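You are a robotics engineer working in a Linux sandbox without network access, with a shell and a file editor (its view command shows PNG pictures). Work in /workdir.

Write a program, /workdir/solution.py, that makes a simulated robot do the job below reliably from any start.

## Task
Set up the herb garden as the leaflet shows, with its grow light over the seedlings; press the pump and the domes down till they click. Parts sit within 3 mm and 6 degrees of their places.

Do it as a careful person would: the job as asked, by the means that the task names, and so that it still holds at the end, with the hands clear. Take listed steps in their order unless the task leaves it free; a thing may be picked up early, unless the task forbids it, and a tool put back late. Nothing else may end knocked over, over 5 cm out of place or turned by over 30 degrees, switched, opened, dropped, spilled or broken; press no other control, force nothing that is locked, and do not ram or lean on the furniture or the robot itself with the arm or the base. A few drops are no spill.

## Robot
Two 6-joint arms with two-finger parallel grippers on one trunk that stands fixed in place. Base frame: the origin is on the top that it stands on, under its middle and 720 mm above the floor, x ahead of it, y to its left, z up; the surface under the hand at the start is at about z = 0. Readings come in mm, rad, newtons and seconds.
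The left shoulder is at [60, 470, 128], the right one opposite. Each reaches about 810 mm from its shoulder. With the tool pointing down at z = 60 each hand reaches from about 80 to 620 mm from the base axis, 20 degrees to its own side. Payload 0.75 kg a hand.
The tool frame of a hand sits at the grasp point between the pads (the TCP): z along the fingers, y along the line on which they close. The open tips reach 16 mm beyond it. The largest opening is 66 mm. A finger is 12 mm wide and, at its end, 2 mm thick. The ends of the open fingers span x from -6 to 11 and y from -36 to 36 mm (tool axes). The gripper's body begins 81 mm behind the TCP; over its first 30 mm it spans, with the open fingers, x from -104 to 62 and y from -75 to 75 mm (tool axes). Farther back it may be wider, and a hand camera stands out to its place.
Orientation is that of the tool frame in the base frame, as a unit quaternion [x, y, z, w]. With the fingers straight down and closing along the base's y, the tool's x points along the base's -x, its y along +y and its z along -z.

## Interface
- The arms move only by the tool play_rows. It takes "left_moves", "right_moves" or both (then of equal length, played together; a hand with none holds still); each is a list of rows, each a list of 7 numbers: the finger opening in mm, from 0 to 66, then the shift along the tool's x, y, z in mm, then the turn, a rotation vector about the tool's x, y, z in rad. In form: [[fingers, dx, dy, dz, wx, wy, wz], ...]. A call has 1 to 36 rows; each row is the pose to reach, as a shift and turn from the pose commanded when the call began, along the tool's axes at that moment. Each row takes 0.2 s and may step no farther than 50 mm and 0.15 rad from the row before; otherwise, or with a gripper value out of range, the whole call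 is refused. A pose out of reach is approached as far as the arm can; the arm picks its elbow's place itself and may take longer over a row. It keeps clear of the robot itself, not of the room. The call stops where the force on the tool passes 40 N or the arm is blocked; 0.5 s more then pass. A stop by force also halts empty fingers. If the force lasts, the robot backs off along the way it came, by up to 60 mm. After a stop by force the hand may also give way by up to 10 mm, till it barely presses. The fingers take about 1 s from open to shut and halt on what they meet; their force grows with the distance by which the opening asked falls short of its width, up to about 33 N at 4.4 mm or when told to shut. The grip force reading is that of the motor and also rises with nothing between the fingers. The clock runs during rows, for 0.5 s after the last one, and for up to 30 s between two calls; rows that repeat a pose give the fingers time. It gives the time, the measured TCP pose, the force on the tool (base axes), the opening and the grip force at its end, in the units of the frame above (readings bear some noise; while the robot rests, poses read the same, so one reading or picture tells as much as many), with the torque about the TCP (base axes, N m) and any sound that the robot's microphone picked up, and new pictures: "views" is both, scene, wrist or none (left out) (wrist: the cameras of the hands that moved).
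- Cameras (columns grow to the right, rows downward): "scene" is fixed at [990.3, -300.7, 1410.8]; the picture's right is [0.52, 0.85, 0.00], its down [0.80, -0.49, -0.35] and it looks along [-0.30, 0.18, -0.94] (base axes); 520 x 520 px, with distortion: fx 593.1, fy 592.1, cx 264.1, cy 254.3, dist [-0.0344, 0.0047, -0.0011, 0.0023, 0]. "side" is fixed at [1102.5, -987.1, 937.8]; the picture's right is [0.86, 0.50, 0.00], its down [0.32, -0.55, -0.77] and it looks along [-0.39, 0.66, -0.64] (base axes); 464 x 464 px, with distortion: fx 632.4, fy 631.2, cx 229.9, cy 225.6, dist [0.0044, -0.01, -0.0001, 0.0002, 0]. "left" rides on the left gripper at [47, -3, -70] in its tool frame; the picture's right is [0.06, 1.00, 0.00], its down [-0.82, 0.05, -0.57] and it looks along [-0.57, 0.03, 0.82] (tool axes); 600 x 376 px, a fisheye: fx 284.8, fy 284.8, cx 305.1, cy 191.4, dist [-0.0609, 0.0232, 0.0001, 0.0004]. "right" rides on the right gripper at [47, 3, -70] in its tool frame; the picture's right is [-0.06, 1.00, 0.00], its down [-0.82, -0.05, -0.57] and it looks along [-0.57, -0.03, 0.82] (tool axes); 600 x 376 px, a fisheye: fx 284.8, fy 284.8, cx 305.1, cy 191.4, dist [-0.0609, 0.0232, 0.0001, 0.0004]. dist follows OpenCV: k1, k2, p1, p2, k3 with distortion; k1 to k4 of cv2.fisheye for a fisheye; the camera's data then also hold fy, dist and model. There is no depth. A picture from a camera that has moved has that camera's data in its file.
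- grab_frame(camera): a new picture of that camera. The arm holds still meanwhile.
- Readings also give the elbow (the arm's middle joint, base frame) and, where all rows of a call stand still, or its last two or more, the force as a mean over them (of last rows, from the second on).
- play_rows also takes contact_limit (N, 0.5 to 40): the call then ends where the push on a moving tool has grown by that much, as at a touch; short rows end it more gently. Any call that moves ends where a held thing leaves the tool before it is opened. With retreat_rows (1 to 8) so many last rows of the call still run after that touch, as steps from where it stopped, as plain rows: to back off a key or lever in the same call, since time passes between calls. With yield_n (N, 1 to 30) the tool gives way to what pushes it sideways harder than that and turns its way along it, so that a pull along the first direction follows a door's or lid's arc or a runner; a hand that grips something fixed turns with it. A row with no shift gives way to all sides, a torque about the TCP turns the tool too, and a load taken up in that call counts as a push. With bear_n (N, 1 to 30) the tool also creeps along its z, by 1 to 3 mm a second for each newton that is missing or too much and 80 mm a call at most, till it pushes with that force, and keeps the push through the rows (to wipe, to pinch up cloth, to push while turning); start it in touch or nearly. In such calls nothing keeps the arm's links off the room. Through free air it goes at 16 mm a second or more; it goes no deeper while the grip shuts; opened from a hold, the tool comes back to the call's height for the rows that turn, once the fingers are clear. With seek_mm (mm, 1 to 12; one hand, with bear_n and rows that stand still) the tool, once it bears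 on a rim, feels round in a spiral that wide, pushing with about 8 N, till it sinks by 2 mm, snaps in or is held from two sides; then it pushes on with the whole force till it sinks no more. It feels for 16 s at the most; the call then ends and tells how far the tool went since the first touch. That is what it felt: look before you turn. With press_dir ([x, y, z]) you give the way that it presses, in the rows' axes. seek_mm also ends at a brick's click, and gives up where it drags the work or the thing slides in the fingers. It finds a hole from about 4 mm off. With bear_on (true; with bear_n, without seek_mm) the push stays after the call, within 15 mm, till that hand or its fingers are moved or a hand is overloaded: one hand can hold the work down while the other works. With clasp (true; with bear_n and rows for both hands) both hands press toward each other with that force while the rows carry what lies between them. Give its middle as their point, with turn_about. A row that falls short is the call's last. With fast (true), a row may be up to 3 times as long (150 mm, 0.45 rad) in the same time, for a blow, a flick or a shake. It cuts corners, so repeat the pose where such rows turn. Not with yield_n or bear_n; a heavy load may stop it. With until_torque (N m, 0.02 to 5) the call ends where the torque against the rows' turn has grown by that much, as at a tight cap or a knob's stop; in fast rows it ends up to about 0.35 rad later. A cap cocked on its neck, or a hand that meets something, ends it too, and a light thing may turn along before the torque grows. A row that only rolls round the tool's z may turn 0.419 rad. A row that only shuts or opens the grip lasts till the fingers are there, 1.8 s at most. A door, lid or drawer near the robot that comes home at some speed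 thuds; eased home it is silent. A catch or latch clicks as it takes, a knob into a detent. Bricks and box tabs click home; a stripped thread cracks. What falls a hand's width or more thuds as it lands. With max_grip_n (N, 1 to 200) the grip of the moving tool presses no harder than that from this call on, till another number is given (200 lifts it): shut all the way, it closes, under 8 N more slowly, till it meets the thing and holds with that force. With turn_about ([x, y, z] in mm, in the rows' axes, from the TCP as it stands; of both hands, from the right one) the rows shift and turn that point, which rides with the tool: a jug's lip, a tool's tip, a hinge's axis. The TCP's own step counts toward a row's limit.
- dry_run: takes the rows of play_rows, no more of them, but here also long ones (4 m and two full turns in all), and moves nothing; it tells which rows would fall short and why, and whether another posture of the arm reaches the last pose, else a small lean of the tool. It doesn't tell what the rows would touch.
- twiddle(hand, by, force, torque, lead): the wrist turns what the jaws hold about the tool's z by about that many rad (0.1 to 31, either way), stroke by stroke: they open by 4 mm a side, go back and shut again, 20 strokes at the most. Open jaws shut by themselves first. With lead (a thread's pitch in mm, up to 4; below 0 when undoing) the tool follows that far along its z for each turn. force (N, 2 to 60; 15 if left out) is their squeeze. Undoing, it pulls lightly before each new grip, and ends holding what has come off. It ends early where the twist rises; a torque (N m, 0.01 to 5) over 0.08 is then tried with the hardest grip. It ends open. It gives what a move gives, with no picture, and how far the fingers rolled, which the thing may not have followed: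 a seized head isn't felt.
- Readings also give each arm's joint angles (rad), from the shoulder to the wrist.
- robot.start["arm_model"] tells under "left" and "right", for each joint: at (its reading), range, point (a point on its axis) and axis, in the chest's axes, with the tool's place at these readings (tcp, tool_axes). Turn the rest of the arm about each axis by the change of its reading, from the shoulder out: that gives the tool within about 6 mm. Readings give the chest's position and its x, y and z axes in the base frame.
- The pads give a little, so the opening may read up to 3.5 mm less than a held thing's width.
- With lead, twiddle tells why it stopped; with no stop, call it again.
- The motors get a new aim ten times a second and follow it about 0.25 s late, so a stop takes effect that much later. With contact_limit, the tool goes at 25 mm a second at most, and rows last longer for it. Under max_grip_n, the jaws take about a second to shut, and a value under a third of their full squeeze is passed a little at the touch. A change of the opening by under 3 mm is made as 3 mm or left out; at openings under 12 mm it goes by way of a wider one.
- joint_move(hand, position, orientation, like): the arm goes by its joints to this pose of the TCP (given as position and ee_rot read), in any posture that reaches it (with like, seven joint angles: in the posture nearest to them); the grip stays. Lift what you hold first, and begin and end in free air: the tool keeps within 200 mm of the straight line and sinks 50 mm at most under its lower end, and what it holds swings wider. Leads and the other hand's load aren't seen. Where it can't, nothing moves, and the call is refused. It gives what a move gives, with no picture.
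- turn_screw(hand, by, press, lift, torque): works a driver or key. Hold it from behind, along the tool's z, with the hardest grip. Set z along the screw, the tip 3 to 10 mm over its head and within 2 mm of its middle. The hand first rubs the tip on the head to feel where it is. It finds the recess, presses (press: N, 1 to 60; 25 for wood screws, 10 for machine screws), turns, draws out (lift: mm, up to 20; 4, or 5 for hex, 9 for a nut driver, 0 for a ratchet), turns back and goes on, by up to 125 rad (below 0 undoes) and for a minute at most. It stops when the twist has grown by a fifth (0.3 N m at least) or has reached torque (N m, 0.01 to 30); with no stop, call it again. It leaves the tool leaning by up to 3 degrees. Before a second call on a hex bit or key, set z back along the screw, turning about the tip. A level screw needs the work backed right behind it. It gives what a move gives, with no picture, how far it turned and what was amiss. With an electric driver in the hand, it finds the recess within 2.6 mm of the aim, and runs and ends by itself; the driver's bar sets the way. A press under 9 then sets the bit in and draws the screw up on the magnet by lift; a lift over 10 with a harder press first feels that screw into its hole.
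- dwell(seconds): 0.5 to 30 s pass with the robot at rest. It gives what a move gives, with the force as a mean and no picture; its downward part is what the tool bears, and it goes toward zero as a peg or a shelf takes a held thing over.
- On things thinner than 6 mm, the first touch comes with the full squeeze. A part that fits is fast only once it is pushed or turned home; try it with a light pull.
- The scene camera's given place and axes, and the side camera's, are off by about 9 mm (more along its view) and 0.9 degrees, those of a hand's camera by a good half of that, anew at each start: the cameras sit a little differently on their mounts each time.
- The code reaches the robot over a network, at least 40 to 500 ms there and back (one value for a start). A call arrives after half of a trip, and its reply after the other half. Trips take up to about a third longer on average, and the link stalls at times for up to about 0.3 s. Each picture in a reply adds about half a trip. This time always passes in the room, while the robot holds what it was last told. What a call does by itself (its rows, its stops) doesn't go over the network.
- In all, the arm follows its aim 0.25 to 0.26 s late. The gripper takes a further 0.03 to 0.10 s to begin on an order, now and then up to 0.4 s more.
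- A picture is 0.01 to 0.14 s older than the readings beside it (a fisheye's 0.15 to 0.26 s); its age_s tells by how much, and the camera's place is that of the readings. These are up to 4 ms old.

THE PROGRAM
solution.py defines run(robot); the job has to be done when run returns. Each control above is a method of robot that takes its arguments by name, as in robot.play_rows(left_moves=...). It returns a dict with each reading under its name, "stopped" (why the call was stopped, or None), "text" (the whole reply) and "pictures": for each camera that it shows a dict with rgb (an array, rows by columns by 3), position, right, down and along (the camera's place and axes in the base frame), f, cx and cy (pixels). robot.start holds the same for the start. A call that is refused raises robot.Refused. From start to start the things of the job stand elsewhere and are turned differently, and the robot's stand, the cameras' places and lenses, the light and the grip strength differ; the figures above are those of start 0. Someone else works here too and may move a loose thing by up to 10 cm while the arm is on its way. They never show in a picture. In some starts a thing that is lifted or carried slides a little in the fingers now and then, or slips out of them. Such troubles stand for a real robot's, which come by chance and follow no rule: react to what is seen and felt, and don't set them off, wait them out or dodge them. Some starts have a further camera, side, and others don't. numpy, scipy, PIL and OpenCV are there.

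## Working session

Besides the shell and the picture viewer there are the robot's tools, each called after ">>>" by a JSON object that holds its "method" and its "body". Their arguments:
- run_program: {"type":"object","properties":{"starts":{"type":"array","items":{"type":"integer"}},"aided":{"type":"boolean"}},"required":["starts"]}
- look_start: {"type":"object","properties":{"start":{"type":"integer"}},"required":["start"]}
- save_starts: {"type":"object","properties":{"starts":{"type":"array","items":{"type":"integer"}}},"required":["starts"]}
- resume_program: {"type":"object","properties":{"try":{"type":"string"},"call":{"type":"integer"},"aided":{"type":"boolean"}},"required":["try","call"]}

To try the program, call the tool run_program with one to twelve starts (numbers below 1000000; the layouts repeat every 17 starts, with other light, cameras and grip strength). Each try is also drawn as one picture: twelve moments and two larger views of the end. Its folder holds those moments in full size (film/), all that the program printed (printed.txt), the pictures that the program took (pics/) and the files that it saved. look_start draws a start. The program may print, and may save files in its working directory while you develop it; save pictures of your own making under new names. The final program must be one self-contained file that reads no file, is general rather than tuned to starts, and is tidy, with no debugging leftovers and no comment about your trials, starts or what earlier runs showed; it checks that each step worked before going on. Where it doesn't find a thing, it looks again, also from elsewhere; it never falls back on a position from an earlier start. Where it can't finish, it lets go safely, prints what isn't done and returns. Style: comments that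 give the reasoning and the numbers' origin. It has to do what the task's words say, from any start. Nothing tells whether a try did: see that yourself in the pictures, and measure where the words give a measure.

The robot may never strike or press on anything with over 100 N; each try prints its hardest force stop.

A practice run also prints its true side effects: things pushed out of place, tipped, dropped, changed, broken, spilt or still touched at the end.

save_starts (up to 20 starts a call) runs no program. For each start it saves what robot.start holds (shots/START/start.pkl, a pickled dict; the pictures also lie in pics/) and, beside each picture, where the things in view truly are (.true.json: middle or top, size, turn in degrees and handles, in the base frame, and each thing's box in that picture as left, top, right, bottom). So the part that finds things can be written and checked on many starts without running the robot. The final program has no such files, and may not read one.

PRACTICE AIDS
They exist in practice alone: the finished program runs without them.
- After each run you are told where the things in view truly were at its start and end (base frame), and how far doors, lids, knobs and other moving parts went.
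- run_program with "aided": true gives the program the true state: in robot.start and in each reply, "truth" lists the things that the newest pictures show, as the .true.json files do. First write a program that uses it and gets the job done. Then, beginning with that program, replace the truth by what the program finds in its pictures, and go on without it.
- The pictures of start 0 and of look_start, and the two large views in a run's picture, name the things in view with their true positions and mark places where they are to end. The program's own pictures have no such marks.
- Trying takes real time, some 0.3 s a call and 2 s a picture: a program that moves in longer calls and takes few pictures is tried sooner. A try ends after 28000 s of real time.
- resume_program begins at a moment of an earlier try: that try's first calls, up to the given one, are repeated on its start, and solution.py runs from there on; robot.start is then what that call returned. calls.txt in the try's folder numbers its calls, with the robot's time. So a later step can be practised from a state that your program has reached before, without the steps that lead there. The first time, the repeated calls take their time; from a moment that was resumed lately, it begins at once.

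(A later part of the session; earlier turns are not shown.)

>>> {"method": "run_program", "body": {"starts": [2014,2015,2016,2017,2018,2019,2020]}}

```text
start 2014: the program ran to its end; ended at 1630 s after 876 calls; force stops 0; side effects: none; picture: runs/024_start2014/film.png
truly, at the start (base frame, mm): herb garden tank middle [469.0, 93.0, 43.0], turned 94.0 degrees; level float middle [573.0, -192.0, 61.0], turned 89.0 degrees; garden deck middle [330.0, -286.0, 23.0], turned -75.0 degrees; net pot middle [570.0, -429.0, 23.0], turned 4.0 degrees; basil seedling middle [646.0, 249.0, 19.0], turned 61.0 degrees; net pot middle [492.0, -216.0, 36.0], turned -91.0 degrees; basil seedling middle [660.0, 435.0, 19.0], turned 91.0 degrees; net pot middle [553.0, -54.0, 23.0], turned 39.0 degrees; basil seedling middle [652.0, 355.0, 19.0], turned -105.0 degrees; grow light middle [464.0, 389.0, 17.0], turned 90.0 degrees; water pump middle [490.0, -302.0, 24.0], turned -57.0 degrees; seedling dome middle [470.0, 342.0, 39.0], turned 90.0 degrees; seedling dome middle [425.0, 416.0, 39.0], turned 90.0 degrees; seedling dome middle [470.0, 490.0, 39.0], turned 90.0 degrees; herb garden leaflet middle [169.0, 108.0, 133.0], turned 92.0 degrees; seedling board middle [475.0, 390.0, 4.0], turned 90.0 degrees
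truly, at the end (base frame, mm): herb garden tank middle [469.0, 93.0, 43.0], turned 94.0 degrees; level float middle [494.0, 211.0, 59.0], turned -56.0 degrees; garden deck middle [468.0, 106.0, 87.0], turned 94.0 degrees; net pot middle [469.0, 107.0, 68.0], turned 154.0 degrees; basil seedling middle [472.0, 37.0, 82.0], turned -179.0 degrees; net pot middle [472.0, 38.0, 68.0], turned 33.0 degrees; basil seedling middle [462.0, 175.0, 82.0], turned -50.0 degrees; net pot middle [463.0, 175.0, 68.0], turned -100.0 degrees; basil seedling middle [469.0, 107.0, 82.0], turned -116.0 degrees; grow light middle [470.0, 78.0, 135.0], turned 94.0 degrees; water pump middle [468.0, 107.0, 22.0], turned 94.0 degrees; seedling dome middle [472.0, 38.0, 114.0], turned 79.0 degrees; seedling dome middle [469.0, 107.0, 114.0], turned 66.0 degrees; seedling dome middle [463.0, 175.0, 114.0], turned 77.0 degrees; seedling board middle [475.0, 390.0, 4.0], turned 90.0 degrees; deck board middle [464.0, -240.0, 8.0], turned 89.0 degrees
the pump was not where it had been; trying again
The herb garden is set up.

start 2015: the program ran to its end; ended at 1473 s after 830 calls; force stops 0; side effects: none; picture: runs/024_start2015/film.png
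truly, at the start (base frame, mm): herb garden tank middle [462.0, -26.0, 43.0], turned 86.0 degrees; level float middle [561.0, -299.0, 61.0], turned 86.0 degrees; garden deck middle [375.0, -336.0, 26.0], turned 86.0 degrees; net pot middle [623.0, -191.0, 23.0], turned 131.0 degrees; basil seedling middle [564.0, 156.0, 38.0], turned 104.0 degrees; net pot middle [490.0, -395.0, 36.0], turned 72.0 degrees; basil seedling middle [653.0, 303.0, 19.0], turned -82.0 degrees; net pot middle [488.0, -216.0, 36.0], turned -175.0 degrees; basil seedling middle [597.0, 410.0, 46.0], turned -166.0 degrees; grow light middle [462.0, 322.0, 17.0], turned 94.0 degrees; water pump middle [550.0, -475.0, 24.0], turned -21.0 degrees; seedling dome middle [472.0, 275.0, 39.0], turned 94.0 degrees; seedling dome middle [421.0, 346.0, 39.0], turned 94.0 degrees; seedling dome middle [460.0, 423.0, 39.0], turned 94.0 degrees; herb garden leaflet middle [173.0, 10.0, 133.0], turned 91.0 degrees; seedling board middle [473.0, 324.0, 4.0], turned 94.0 degrees
truly, at the end (base frame, mm): herb garden tank middle [462.0, -26.0, 43.0], turned 86.0 degrees; level float middle [503.0, 89.0, 59.0], turned 1.0 degrees; garden deck middle [463.0, -11.0, 87.0], turned 86.0 degrees; net pot middle [466.0, 58.0, 68.0], turned 179.0 degrees; basil seedling middle [463.0, -11.0, 82.0], turned 81.0 degrees; net pot middle [458.0, -80.0, 68.0], turned 100.0 degrees; basil seedling middle [456.0, -79.0, 82.0], turned -143.0 degrees; net pot middle [462.0, -10.0, 68.0], turned -178.0 degrees; basil seedling middle [467.0, 58.0, 82.0], turned 146.0 degrees; grow light middle [461.0, -41.0, 135.0], turned 86.0 degrees; water pump middle [463.0, -12.0, 22.0], turned -93.0 degrees; seedling dome middle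 [458.0, -80.0, 114.0], turned 163.0 degrees; seedling dome middle [462.0, -10.0, 114.0], turned -149.0 degrees; seedling dome middle [466.0, 58.0, 114.0], turned 43.0 degrees; deck board middle [450.0, -342.0, 8.0], turned 86.0 degrees; seedling board middle [473.0, 324.0, 4.0], turned 94.0 degrees
stopped in row 5 (right hand): the held thing left the tool; the commanded pose is now the measured one; trying again
stopped in row 5 (right hand): the held thing left the tool; the commanded pose is now the measured one; trying again
the fingers missed the light; trying again
the light can't be seen well; trying again
The herb garden is set up.

start 2016: the program ran to its end; ended at 1497 s after 801 calls; force stops 0; side effects: none; picture: runs/024_start2016/film.png
truly, at the start (base frame, mm): herb garden tank middle [510.0, 67.0, 43.0], turned 95.0 degrees; level float middle [583.0, -190.0, 61.0], turned 90.0 degrees; garden deck middle [340.0, -266.0, 23.0], turned 4.0 degrees; net pot middle [535.0, -425.0, 23.0], turned -2.0 degrees; basil seedling middle [612.0, 292.0, 46.0], turned 170.0 degrees; net pot middle [450.0, -423.0, 23.0], turned -148.0 degrees; basil seedling middle [653.0, 333.0, 19.0], turned 128.0 degrees; net pot middle [471.0, -147.0, 36.0], turned -103.0 degrees; basil seedling middle [621.0, 534.0, 38.0], turned 169.0 degrees; grow light middle [464.0, 389.0, 17.0], turned 90.0 degrees; water pump middle [606.0, -277.0, 24.0], turned -42.0 degrees; seedling dome middle [470.0, 342.0, 39.0], turned 90.0 degrees; seedling dome middle [425.0, 416.0, 39.0], turned 90.0 degrees; seedling dome middle [634.0, 452.0, 35.0], turned -157.0 degrees; herb garden leaflet middle [200.0, 49.0, 133.0], turned 85.0 degrees; deck board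 middle [475.0, -240.0, 8.0], turned 90.0 degrees
truly, at the end (base frame, mm): herb garden tank middle [510.0, 67.0, 43.0], turned 95.0 degrees; level float middle [534.0, 186.0, 59.0], turned -161.0 degrees; garden deck middle [509.0, 80.0, 87.0], turned 95.0 degrees; net pot middle [503.0, 148.0, 68.0], turned 151.0 degrees; basil seedling middle [514.0, 13.0, 82.0], turned -148.0 degrees; net pot middle [509.0, 80.0, 68.0], turned 33.0 degrees; basil seedling middle [508.0, 80.0, 82.0], turned 166.0 degrees; net pot middle [515.0, 14.0, 68.0], turned -174.0 degrees; basil seedling middle [503.0, 149.0, 82.0], turned 148.0 degrees; grow light middle [512.0, 52.0, 135.0], turned 95.0 degrees; water pump middle [509.0, 81.0, 22.0], turned 95.0 degrees; seedling dome middle [515.0, 14.0, 114.0], turned -161.0 degrees; seedling dome middle [509.0, 80.0, 114.0], turned 67.0 degrees; seedling dome middle [503.0, 148.0, 114.0], turned 163.0 degrees; seedling board middle [474.0, 390.0, 4.0], turned 90.0 degrees; deck board middle [475.0, -240.0, 8.0], turned 90.0 degrees
The herb garden is set up.

start 2017: the program ran to its end; ended at 1520 s after 807 calls; force stops 0; side effects: none; picture: runs/024_start2017/film.png
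truly, at the start (base frame, mm): herb garden tank middle [500.0, 18.0, 43.0], turned 96.0 degrees; level float middle [575.0, -248.0, 61.0], turned 102.0 degrees; garden deck middle [406.0, -335.0, 26.0], turned 102.0 degrees; net pot middle [638.0, -476.0, 23.0], turned -123.0 degrees; basil seedling middle [632.0, 247.0, 38.0], turned 121.0 degrees; net pot middle [562.0, -329.0, 36.0], turned 176.0 degrees; basil seedling middle [543.0, 333.0, 46.0], turned 90.0 degrees; net pot middle [492.0, -232.0, 36.0], turned -118.0 degrees; basil seedling middle [543.0, 405.0, 46.0], turned 90.0 degrees; grow light middle [457.0, 311.0, 17.0], turned 90.0 degrees; water pump middle [562.0, -186.0, 24.0], turned -49.0 degrees; seedling dome middle [623.0, 374.0, 36.0], turned 42.0 degrees; seedling dome middle [418.0, 337.0, 39.0], turned 90.0 degrees; seedling dome middle [463.0, 411.0, 39.0], turned 90.0 degrees; herb garden leaflet middle [163.0, 63.0, 133.0], turned 92.0 degrees; seedling board middle [468.0, 311.0, 4.0], turned 90.0 degrees
truly, at the end (base frame, mm): herb garden tank middle [499.0, 19.0, 43.0], turned 96.0 degrees; level float middle [521.0, 138.0, 59.0], turned 157.0 degrees; garden deck middle [498.0, 32.0, 87.0], turned 96.0 degrees; net pot middle [490.0, 100.0, 68.0], turned -1.0 degrees; basil seedling middle [503.0, -36.0, 82.0], turned 65.0 degrees; net pot middle [503.0, -35.0, 68.0], turned -158.0 degrees; basil seedling middle [497.0, 31.0, 82.0], turned 62.0 degrees; net pot middle [498.0, 32.0, 68.0], turned -8.0 degrees; basil seedling middle [490.0, 101.0, 82.0], turned 54.0 degrees; grow light middle [501.0, 4.0, 135.0], turned 96.0 degrees; water pump middle [498.0, 33.0, 22.0], turned -84.0 degrees; seedling dome middle [498.0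, 32.0, 114.0], turned 2.0 degrees; seedling dome middle [503.0, -35.0, 114.0], turned -128.0 degrees; seedling dome middle [490.0, 100.0, 114.0], turned 67.0 degrees; seedling board middle [468.0, 311.0, 4.0], turned 90.0 degrees; deck board middle [480.0, -320.0, 8.0], turned 102.0 degrees
The herb garden is set up.

start 2018: the program ran to its end; ended at 1556 s after 792 calls; force stops 0; side effects: none; picture: runs/024_start2018/film.png
truly, at the start (base frame, mm): herb garden tank middle [464.0, -20.0, 43.0], turned 93.0 degrees; level float middle [583.0, -312.0, 61.0], turned 91.0 degrees; garden deck middle [365.0, -469.0, 21.0], turned 94.0 degrees; net pot middle [372.0, -268.0, 36.0], turned 15.0 degrees; basil seedling middle [599.0, 151.0, 46.0], turned -105.0 degrees; net pot middle [464.0, -263.0, 36.0], turned 171.0 degrees; basil seedling middle [659.0, 357.0, 19.0], turned 83.0 degrees; net pot middle [559.0, -233.0, 36.0], turned 110.0 degrees; basil seedling middle [557.0, 368.0, 46.0], turned 85.0 degrees; grow light middle [462.0, 282.0, 17.0], turned 85.0 degrees; water pump middle [596.0, -478.0, 24.0], turned 78.0 degrees; seedling dome middle [464.0, 235.0, 39.0], turned 85.0 degrees; seedling dome middle [426.0, 312.0, 39.0], turned 85.0 degrees; seedling dome middle [624.0, 252.0, 36.0], turned -62.0 degrees; herb garden leaflet middle [174.0, -105.0, 133.0], turned 91.0 degrees; seedling board middle [473.0, 282.0, 4.0], turned 85.0 degrees
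truly, at the end (base frame, mm): herb garden tank middle [463.0, -21.0, 43.0], turned 93.0 degrees; level float middle [490.0, 97.0, 59.0], turned 65.0 degrees; garden deck middle [461.0, -6.0, 87.0], turned 93.0 degrees; net pot middle [466.0, -75.0, 68.0], turned 35.0 degrees; basil seedling middle [462.0, -6.0, 82.0], turned -122.0 degrees; net pot middle [462.0, -5.0, 68.0], turned -140.0 degrees; basil seedling middle [467.0, -75.0, 82.0], turned -171.0 degrees; net pot middle [455.0, 62.0, 68.0], turned 94.0 degrees; basil seedling middle [455.0, 61.0, 82.0], turned 55.0 degrees; grow light middle [464.0, -36.0, 135.0], turned 93.0 degrees; water pump middle [462.0, -7.0, 22.0], turned -87.0 degrees; seedling dome middle [466.0, -75.0, 114.0], turned 175.0 degrees; seedling dome middle [455.0, 62.0, 114.0], turned 74.0 degrees; seedling dome middle [462.0, -5.0, 114.0], turned -102.0 degrees; deck board middle [476.0, -363.0, 8.0], turned 91.0 degrees; seedling board middle [473.0, 282.0, 4.0], turned 85.0 degrees
The herb garden is set up.

start 2019: the program ran to its end; ended at 1617 s after 800 calls; force stops 0; side effects: none; picture: runs/024_start2019/film.png
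truly, at the start (base frame, mm): herb garden tank middle [497.0, 36.0, 43.0], turned 93.0 degrees; level float middle [602.0, -220.0, 61.0], turned 93.0 degrees; garden deck middle [375.0, -331.0, 23.0], turned -49.0 degrees; net pot middle [582.0, -458.0, 23.0], turned -9.0 degrees; basil seedling middle [660.0, 318.0, 19.0], turned 71.0 degrees; net pot middle [620.0, -149.0, 36.0], turned -30.0 degrees; basil seedling middle [550.0, 362.0, 46.0], turned 90.0 degrees; net pot middle [544.0, -210.0, 36.0], turned -163.0 degrees; basil seedling middle [631.0, 216.0, 38.0], turned -149.0 degrees; grow light middle [464.0, 339.0, 17.0], turned 90.0 degrees; water pump middle [577.0, -312.0, 24.0], turned 117.0 degrees; seedling dome middle [470.0, 292.0, 39.0], turned 90.0 degrees; seedling dome middle [425.0, 366.0, 39.0], turned 90.0 degrees; seedling dome middle [470.0, 440.0, 39.0], turned 90.0 degrees; herb garden leaflet middle [170.0, 94.0, 133.0], turned 94.0 degrees; seedling board middle [475.0, 340.0, 4.0], turned 90.0 degrees
truly, at the end (base frame, mm): herb garden tank middle [497.0, 36.0, 43.0], turned 93.0 degrees; level float middle [525.0, 155.0, 59.0], turned 157.0 degrees; garden deck middle [496.0, 51.0, 87.0], turned 93.0 degrees; net pot middle [491.0, 120.0, 68.0], turned 87.0 degrees; basil seedling middle [497.0, -16.0, 82.0], turned 34.0 degrees; net pot middle [496.0, 52.0, 68.0], turned -12.0 degrees; basil seedling middle [492.0, 120.0, 82.0], turned 60.0 degrees; net pot middle [498.0, -16.0, 68.0], turned -116.0 degrees; basil seedling middle [497.0, 52.0, 82.0], turned -170.0 degrees; grow light middle [498.0, 22.0, 135.0], turned 93.0 degrees; water pump middle [496.0, 50.0, 22.0], turned 93.0 degrees; seedling dome middle [498.0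, -16.0, 114.0], turned 168.0 degrees; seedling dome middle [496.0, 52.0, 114.0], turned -88.0 degrees; seedling dome middle [491.0, 120.0, 114.0], turned 51.0 degrees; seedling board middle [475.0, 340.0, 4.0], turned 90.0 degrees; deck board middle [497.0, -275.0, 8.0], turned 93.0 degrees
The herb garden is set up.

start 2020: the program ran to its end; ended at 1413 s after 784 calls; force stops 0; side effects: none; picture: runs/024_start2020/film.png
truly, at the start (base frame, mm): herb garden tank middle [492.0, 68.0, 43.0], turned 92.0 degrees; level float middle [567.0, -209.0, 61.0], turned 95.0 degrees; garden deck middle [322.0, -316.0, 23.0], turned 163.0 degrees; net pot middle [582.0, -369.0, 36.0], turned 34.0 degrees; basil seedling middle [613.0, 279.0, 46.0], turned -146.0 degrees; net pot middle [571.0, -76.0, 23.0], turned -169.0 degrees; basil seedling middle [550.0, 412.0, 46.0], turned 90.0 degrees; net pot middle [474.0, -137.0, 36.0], turned -169.0 degrees; basil seedling middle [550.0, 484.0, 46.0], turned 90.0 degrees; grow light middle [464.0, 389.0, 17.0], turned 90.0 degrees; water pump middle [619.0, -209.0, 20.0], turned 169.0 degrees; seedling dome middle [470.0, 342.0, 39.0], turned 90.0 degrees; seedling dome middle [425.0, 416.0, 39.0], turned 90.0 degrees; seedling dome middle [633.0, 473.0, 35.0], turned 180.0 degrees; herb garden leaflet middle [186.0, 20.0, 133.0], turned 90.0 degrees; seedling board middle [475.0, 390.0, 4.0], turned 90.0 degrees
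truly, at the end (base frame, mm): herb garden tank middle [491.0, 68.0, 43.0], turned 92.0 degrees; level float middle [520.0, 186.0, 59.0], turned -84.0 degrees; garden deck middle [491.0, 82.0, 87.0], turned 92.0 degrees; net pot middle [492.0, 14.0, 68.0], turned 50.0 degrees; basil seedling middle [490.0, 13.0, 82.0], turned -174.0 degrees; net pot middle [488.0, 150.0, 68.0], turned -174.0 degrees; basil seedling middle [492.0, 83.0, 82.0], turned 60.0 degrees; net pot middle [491.0, 83.0, 68.0], turned 122.0 degrees; basil seedling middle [488.0, 149.0, 82.0], turned 47.0 degrees; grow light middle [492.0, 53.0, 135.0], turned 92.0 degrees; water pump middle [491.0, 82.0, 22.0], turned -88.0 degrees; seedling dome middle [492.0, 14.0, 114.0], turned -114.0 degrees; seedling dome middle [491.0, 83.0, 114.0], turned 70.0 degrees; seedling dome middle [488.0, 150.0, 114.0], turned 136.0 degrees; seedling board middle [475.0, 390.0, 4.0], turned 90.0 degrees; deck board middle [464.0, -267.0, 8.0], turned 95.0 degrees
The herb garden is set up.
```

```bash
cd /workdir; ls runs/024_start2019; cat runs/024_start2015/printed.txt; ls *.py; for s in 2014 2015 2016 2017 2018 2019 2020; do echo $s $(grep -ci "snap\|click" runs/024_start$s/calls.txt); done; head -5 runs/024_start2019/calls.txt
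```

```text
calls.txt
film
film.png
pics
printed.txt
solution.py
stopped in row 5 (right hand): the held thing left the tool; the commanded pose is now the measured one; trying again
stopped in row 5 (right hand): the held thing left the tool; the commanded pose is now the measured one; trying again
the fingers missed the light; trying again
the light can't be seen well; trying again
The herb garden is set up.
ba.py
build.py
core.py
dev.py
dv.py
e1.py
e2.py
e3.py
e4.py
e5.py
e6.py
e7.py
ed.py
final_candidate_1.py
fit2.py
fit3.py
fitarm.py
fitj.py
fitj2.py
fric.py
geo.py
kin.py
mock.py
mont.py
plan_test.py
plot.py
rp.py
solution.py
sv.py
tcal.py
truth.py
vis.py
2014 0
2015 0
2016 0
2017 0
2018 0
2019 0
2020 0
1 2.7 s play_rows
2 5.3 s play_rows
3 7.8 s play_rows
4 8.1 s grab_frame
5 10.7 s play_rows
```

View /workdir/runs/024_start2015/film.png

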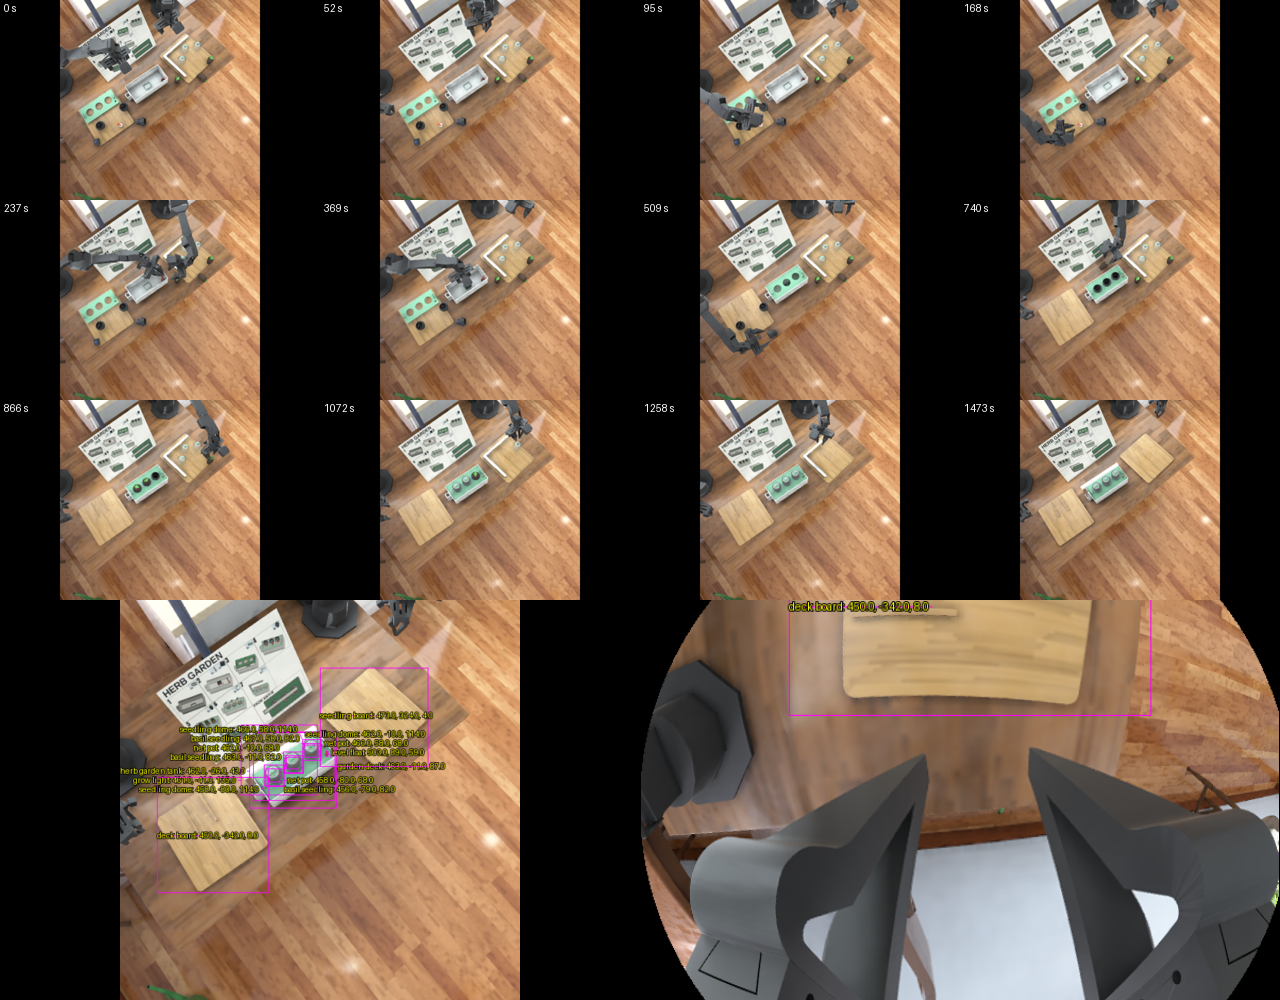

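```bash
cd /workdir; cat truth.py | head -40; wc -l src/*; cat src/55_parts*
```

```text
import json
from dv import *
def layout(s):
    T={}
    for cam in ('scene','side','left','right'):
        try: J=json.load(open(f'/workdir/shots/{s}/pics/000_{cam}.true.json'))
        except: continue
        for t in J['things']: T[(t['name'],tuple(t['centre']))]=t
    return list(T.values())
KIND={'herb garden tank':'tank','garden deck':'deck','water pump':'pump','level float':'float','net pot':'pot','basil seedling':'seedling','seedling dome':'dome','grow light':'light','herb garden leaflet':'leaflet'}
def things_of(truth,rng):
    out=[]
    for t in truth:
        k=KIND.get(t['name'])
        if not k: continue
        c=np.array(t['centre']); R=rot_z(t['yaw']*DEG); th=Thing(k,np.eye(4))
        if k=='leaflet':
            R=rot_z(((t['yaw']%180)-90)*DEG); th.pose=pose(c*[1,1,0]+R@[97,0,0],R); out.append(th); continue
        if k=='light': R=R@ON_SIDE
        elif t['tilt']>45: R=rot_z(rng.uniform(-3,3) if k=='pot' or c[0]<600 else rng.uniform(-.3,.3))@RESTS[k][1]
        elif t['tilt']>0 and k!='deck':
            a=rng.uniform(-3,3); R=turn(np.array([np.cos(a),np.sin(a),0])*t['tilt']*DEG)@R
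        th.pose=pose(c-R@th.middle,R); out.append(th)
    return out
   175 src/10_geometry.py
    66 src/20_camera.py
   128 src/30_calibration.py
   172 src/40_arm.py
   158 src/50_shapes.py
   126 src/55_parts.py
   217 src/60_vision.py
   206 src/65_search.py
   434 src/70_planning.py
   258 src/80_survey.py
   523 src/90_job.py
  2463 total


# ------------------------------------------------------------------- parts
# The sizes are measured from close-up pictures. A part's origin is the middle of its underside as
# it stands in the garden. The tank's x runs from the light's socket toward the float's tube.

RIM, FLOOR, DECK_TOP = 85.0, 6.0, 80.0
SOCKET, TUBE = np.array([-138.5, 0, 0]), np.array([102.8, -32.9, 0])
HOLES = (-68.0, 0.0, 68.0)
LEAFLET_LEAN = 0.55


def tank_shape(closed):
    shape = Shape().box((-122, -55, 0), (122, 55, 2), "white")
    shape.walls(0 * Z, (121.4, 54), (124.8, 57.5), RIM, "white", 7)
    shape.walls(SOCKET, (10.25, 10.25), (14, 14), RIM, "white", 3.5)
    shape.box(SOCKET + [-14, -14, 0], SOCKET + [14, 14, RIM - 8], "white", rounding=0.9, spacing=5.1)
    if closed:
        return shape.box((-120, -53, DECK_TOP - 4), (120, 53, DECK_TOP), "mint")
    shape.walls(FLOOR * Z, (21.15, 16.15), (24.3, 19.3), 6, "mint", 3.5, foot=True)
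    return shape.revolved([(14.2, FLOOR), (14.2, 28)], "red", TUBE[:2]).round_hole(TUBE + 28 * Z, 11.8, 1, "red")


def deck_shape():
    shape = Shape().box((-120.3, -53.3, 0), (120.3, 53.3, 3.7), "mint", spacing=7)
    for height, face in ((0, -1), (3.7, 1)):
        shape.round_hole(TUBE + height * Z, 5.6, face, "mint")
        for x in HOLES:
            shape.round_hole(np.array([x, 0, height]), 24.4, face, "mint")
    for x in (111, -111):
        shape.box((x - 2.9, -13.5, 3.7), (x + 2.9, 13.5, 21.8), "mint", rounding=0.9, spacing=3.9, pitch=5)
    return shape


def leaflet_shape():
    """The sheet leans back on its stand; the origin is the middle of its foot."""
    back = unit([-LEAFLET_LEAN, 0, 1])
    face, top = np.cross(Y, back), back * 265 / back[2]
    shape = Shape().solid(np.array([corner + y * Y for corner in (0 * X, top, top * [1, 0, 0]) for y in (-210, 210)]), "paper")
    shape.edge(np.outer(np.arange(-200, 201, 10), Y), Y, face, -Z, "paper")
    for sign in (1, -1):
        shape.edge(np.outer(np.arange(10, 300, 10), back) + sign * 210 * Y, back, face, -face + sign * 0.01 * Y, "paper")
    return shape


SHAPES = {
    "tank": tank_shape(False),
    "closed tank": tank_shape(True),
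    "deck": deck_shape(),
    "leaflet": leaflet_shape(),
    "pump": Shape().box((-20, -15, 0), (20, 15, 23.3), "dark", rounding=2.5, spacing=2.9, pitch=5)
                   .revolved([(4.2, 23.3), (4.2, 31)], "blue"),
    "float": Shape().revolved([(10.65, 0), (10.65, 17.2)], "white", rounding=1.5)
                    .revolved([(3.85, 17.2), (3.85, 105)], "red", rounding=2.5),
    "pot": Shape().revolved([(16, 0), (23.3, 40)], "dark").revolved([(27.5, 40), (27.5, 43)], "dark")
                  .revolved([(23.2, 43), (23.2, 55)], "dark").round_hole(55 * Z, 20.3, 1, "dark"),
    "seedling": Shape().revolved([(12.9, 0), (19.1, 39), (19.1, 56)], "peat", rounding=1)
                       .revolved([(6, 60), (16, 67), (14, 75)], "leaf", rings=[], outline=False),
    "dome": Shape().revolved([(26.5, 0), (26.5, 30), (18.3, 47.4), (10, 50)], "glass", rings=[0, 1, 2])
                   .revolved([(6.8, 50), (6.8, 61.5)], "mint", rounding=1),
    "light": Shape().box((-9, -9, 0), (9, 9, 197), "metal", spacing=6.1)
                    .box((-8.5, -8.4, 197), (228.5, 8.4, 213), "white", rounding=1.5, spacing=6.1),
}
ROUND = ("float", "pot", "seedling", "dome")

# The ways in which each thing can rest on the table, the usual ones first.
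ON_SIDE, OVER = rot_x(-90 * DEG), rot_x(180 * DEG)
RESTS = {
    "tank": [np.eye(3)], "closed tank": [np.eye(3)], "deck": [np.eye(3)], "leaflet": [np.eye(3)],
    "pump": [np.eye(3), ON_SIDE, rot_y(90 * DEG), rot_x(153 * DEG)],
    "float": [np.eye(3), rot_y(94.5 * DEG)],
    "pot": [np.eye(3), rot_y(76 * DEG), OVER],
    "seedling": [np.eye(3), rot_y(81 * DEG)],
    "dome": [np.eye(3), rot_y(90 * DEG), rot_y(115 * DEG)],
    "light": [ON_SIDE, ON_SIDE.T],
}


def resting(kind, axes, place):
    """The pose in which a thing, so turned, has its middle over a place and its lowest point at its height."""
    corners = SHAPES[kind].corners @ axes.T
    middle = (corners.min(0) + corners.max(0)) / 2
    return pose(place - np.r_[middle[:2], corners[:, 2].min()], axes)


@functools.cache
def hand_shape(opening, whole=True):
    """The two fingers; if whole, also the rail, the camera, the bracket opposite to it and the wrist."""
    shape = Shape()
    sections = ((16, (-4, 9), (0, 2)), (0, (-9, 12), (0.5, 8)), (-42, (-25, 23), (4, 26)),
                (-55, (-30, 28), (5, 27)), (-80, (-24, 24), (5, 27)))
    for sign in (1, -1):
        shape.solid(np.array([[x, sign * (opening / 2 + y), z] for z, xs, ys in sections for x in xs for y in ys]), pitch=7)
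    if whole:
        shape.box((-30, -77, -100), (30, 77, -79), pitch=12).box((30, -22, -111), (62, 22, -70), pitch=12)
        shape.box((-104, -27, -150), (-30, 27, -90), pitch=18).box((-35, -32, -220), (35, 32, -100), pitch=24)
    return shape


LINK = Shape().box((-35, -38, -25), (35, 38, 310), pitch=100)       # the forearm, or the upper arm

# Where a part is taken: the point between the pads, the line on which they close, the width there,
# how far the fingertips go beyond that point, and a cost that puts the better grips first.
GRIPS = {
    "pump": [((0, 0, z), axis, width, depth, cost + more) for z, depth, cost in ((18, 8, 0), (18, 4, 0.4), (8, 4, 0.8))
             for axis, width, more in ((Y, 30, 0), (X, 40, 0.2))],
    "float": [((0, 0, 96), Y, 7.7, 8, 0), ((0, 0, 70), Y, 7.7, 6, 0.3), ((0, 0, 10), Y, 21, 4, 0.6)],
    "deck": [((x, 0, 14), X, 5.6, depth, (7 - depth) / 8) for x in (111, -111) for depth in (7, 3.5)],
    "pot": [((0, 0, 41.5), Y, 55, 6, 0)],
    "seedling": [((0, 0, 48), Y, 38.2, 6, 0)],
    "dome": [((0, 0, 57), Y, 13.6, depth, (5 - depth) / 8) for depth in (5, 2.5)] + [((0, 0, 22), Y, 53, 6, 2)],
    "light": [(site, axis, 17, depth, (10 - depth) / 12) for depth in (10, 4.5) for site, axes in
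              [((x, 0, 205), (Y, Z)) for x in (30, 60, 90, 130)] + [((0, 0, z), (X, Y)) for z in (80, 115, 145, 175)] for axis in axes],
    "tank": [((x, y, RIM - 6), Y, 3.5, 6, abs(x) / 40) for x in (-40, -10, 20) for y in (55.7, -55.7)],
}
BALANCE = {"light": np.array([55.0, 0, 150]), "deck": np.zeros(3)}      # the long parts' centres of weight

# For each part: its height in the tank's frame, and the squeeze (N), which is light for the plants and the thin pots.
LEVEL = {"pump": FLOOR, "float": FLOOR, "deck": 76, "pot": 40, "seedling": 43, "dome": 83, "light": 29.5}
SQUEEZE = {"pump": 200, "float": 20, "deck": 200, "pot": 10, "seedling": 5, "dome": 200, "light": 200, "tank": 200}
# The heights over its place at which a part meets a mouth that it has to enter: the deck first meets the
# float's stem and then the rim. From the height CLEAR, a dome also clears the leaves.
MOUTHS = {"pump": (6,), "float": (22,), "deck": (35, 9), "pot": (40,), "seedling": (52,), "dome": (12,), "light": (55.5,)}
CLEAR = {kind: mouths[0] + 12 for kind, mouths in MOUTHS.items()} | {"dome": 45}
# The deck's top and the pot's brim, in the frame of the part that goes in: fingers stay above them.
GUARD = {"pot": 40, "seedling": 52}
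```

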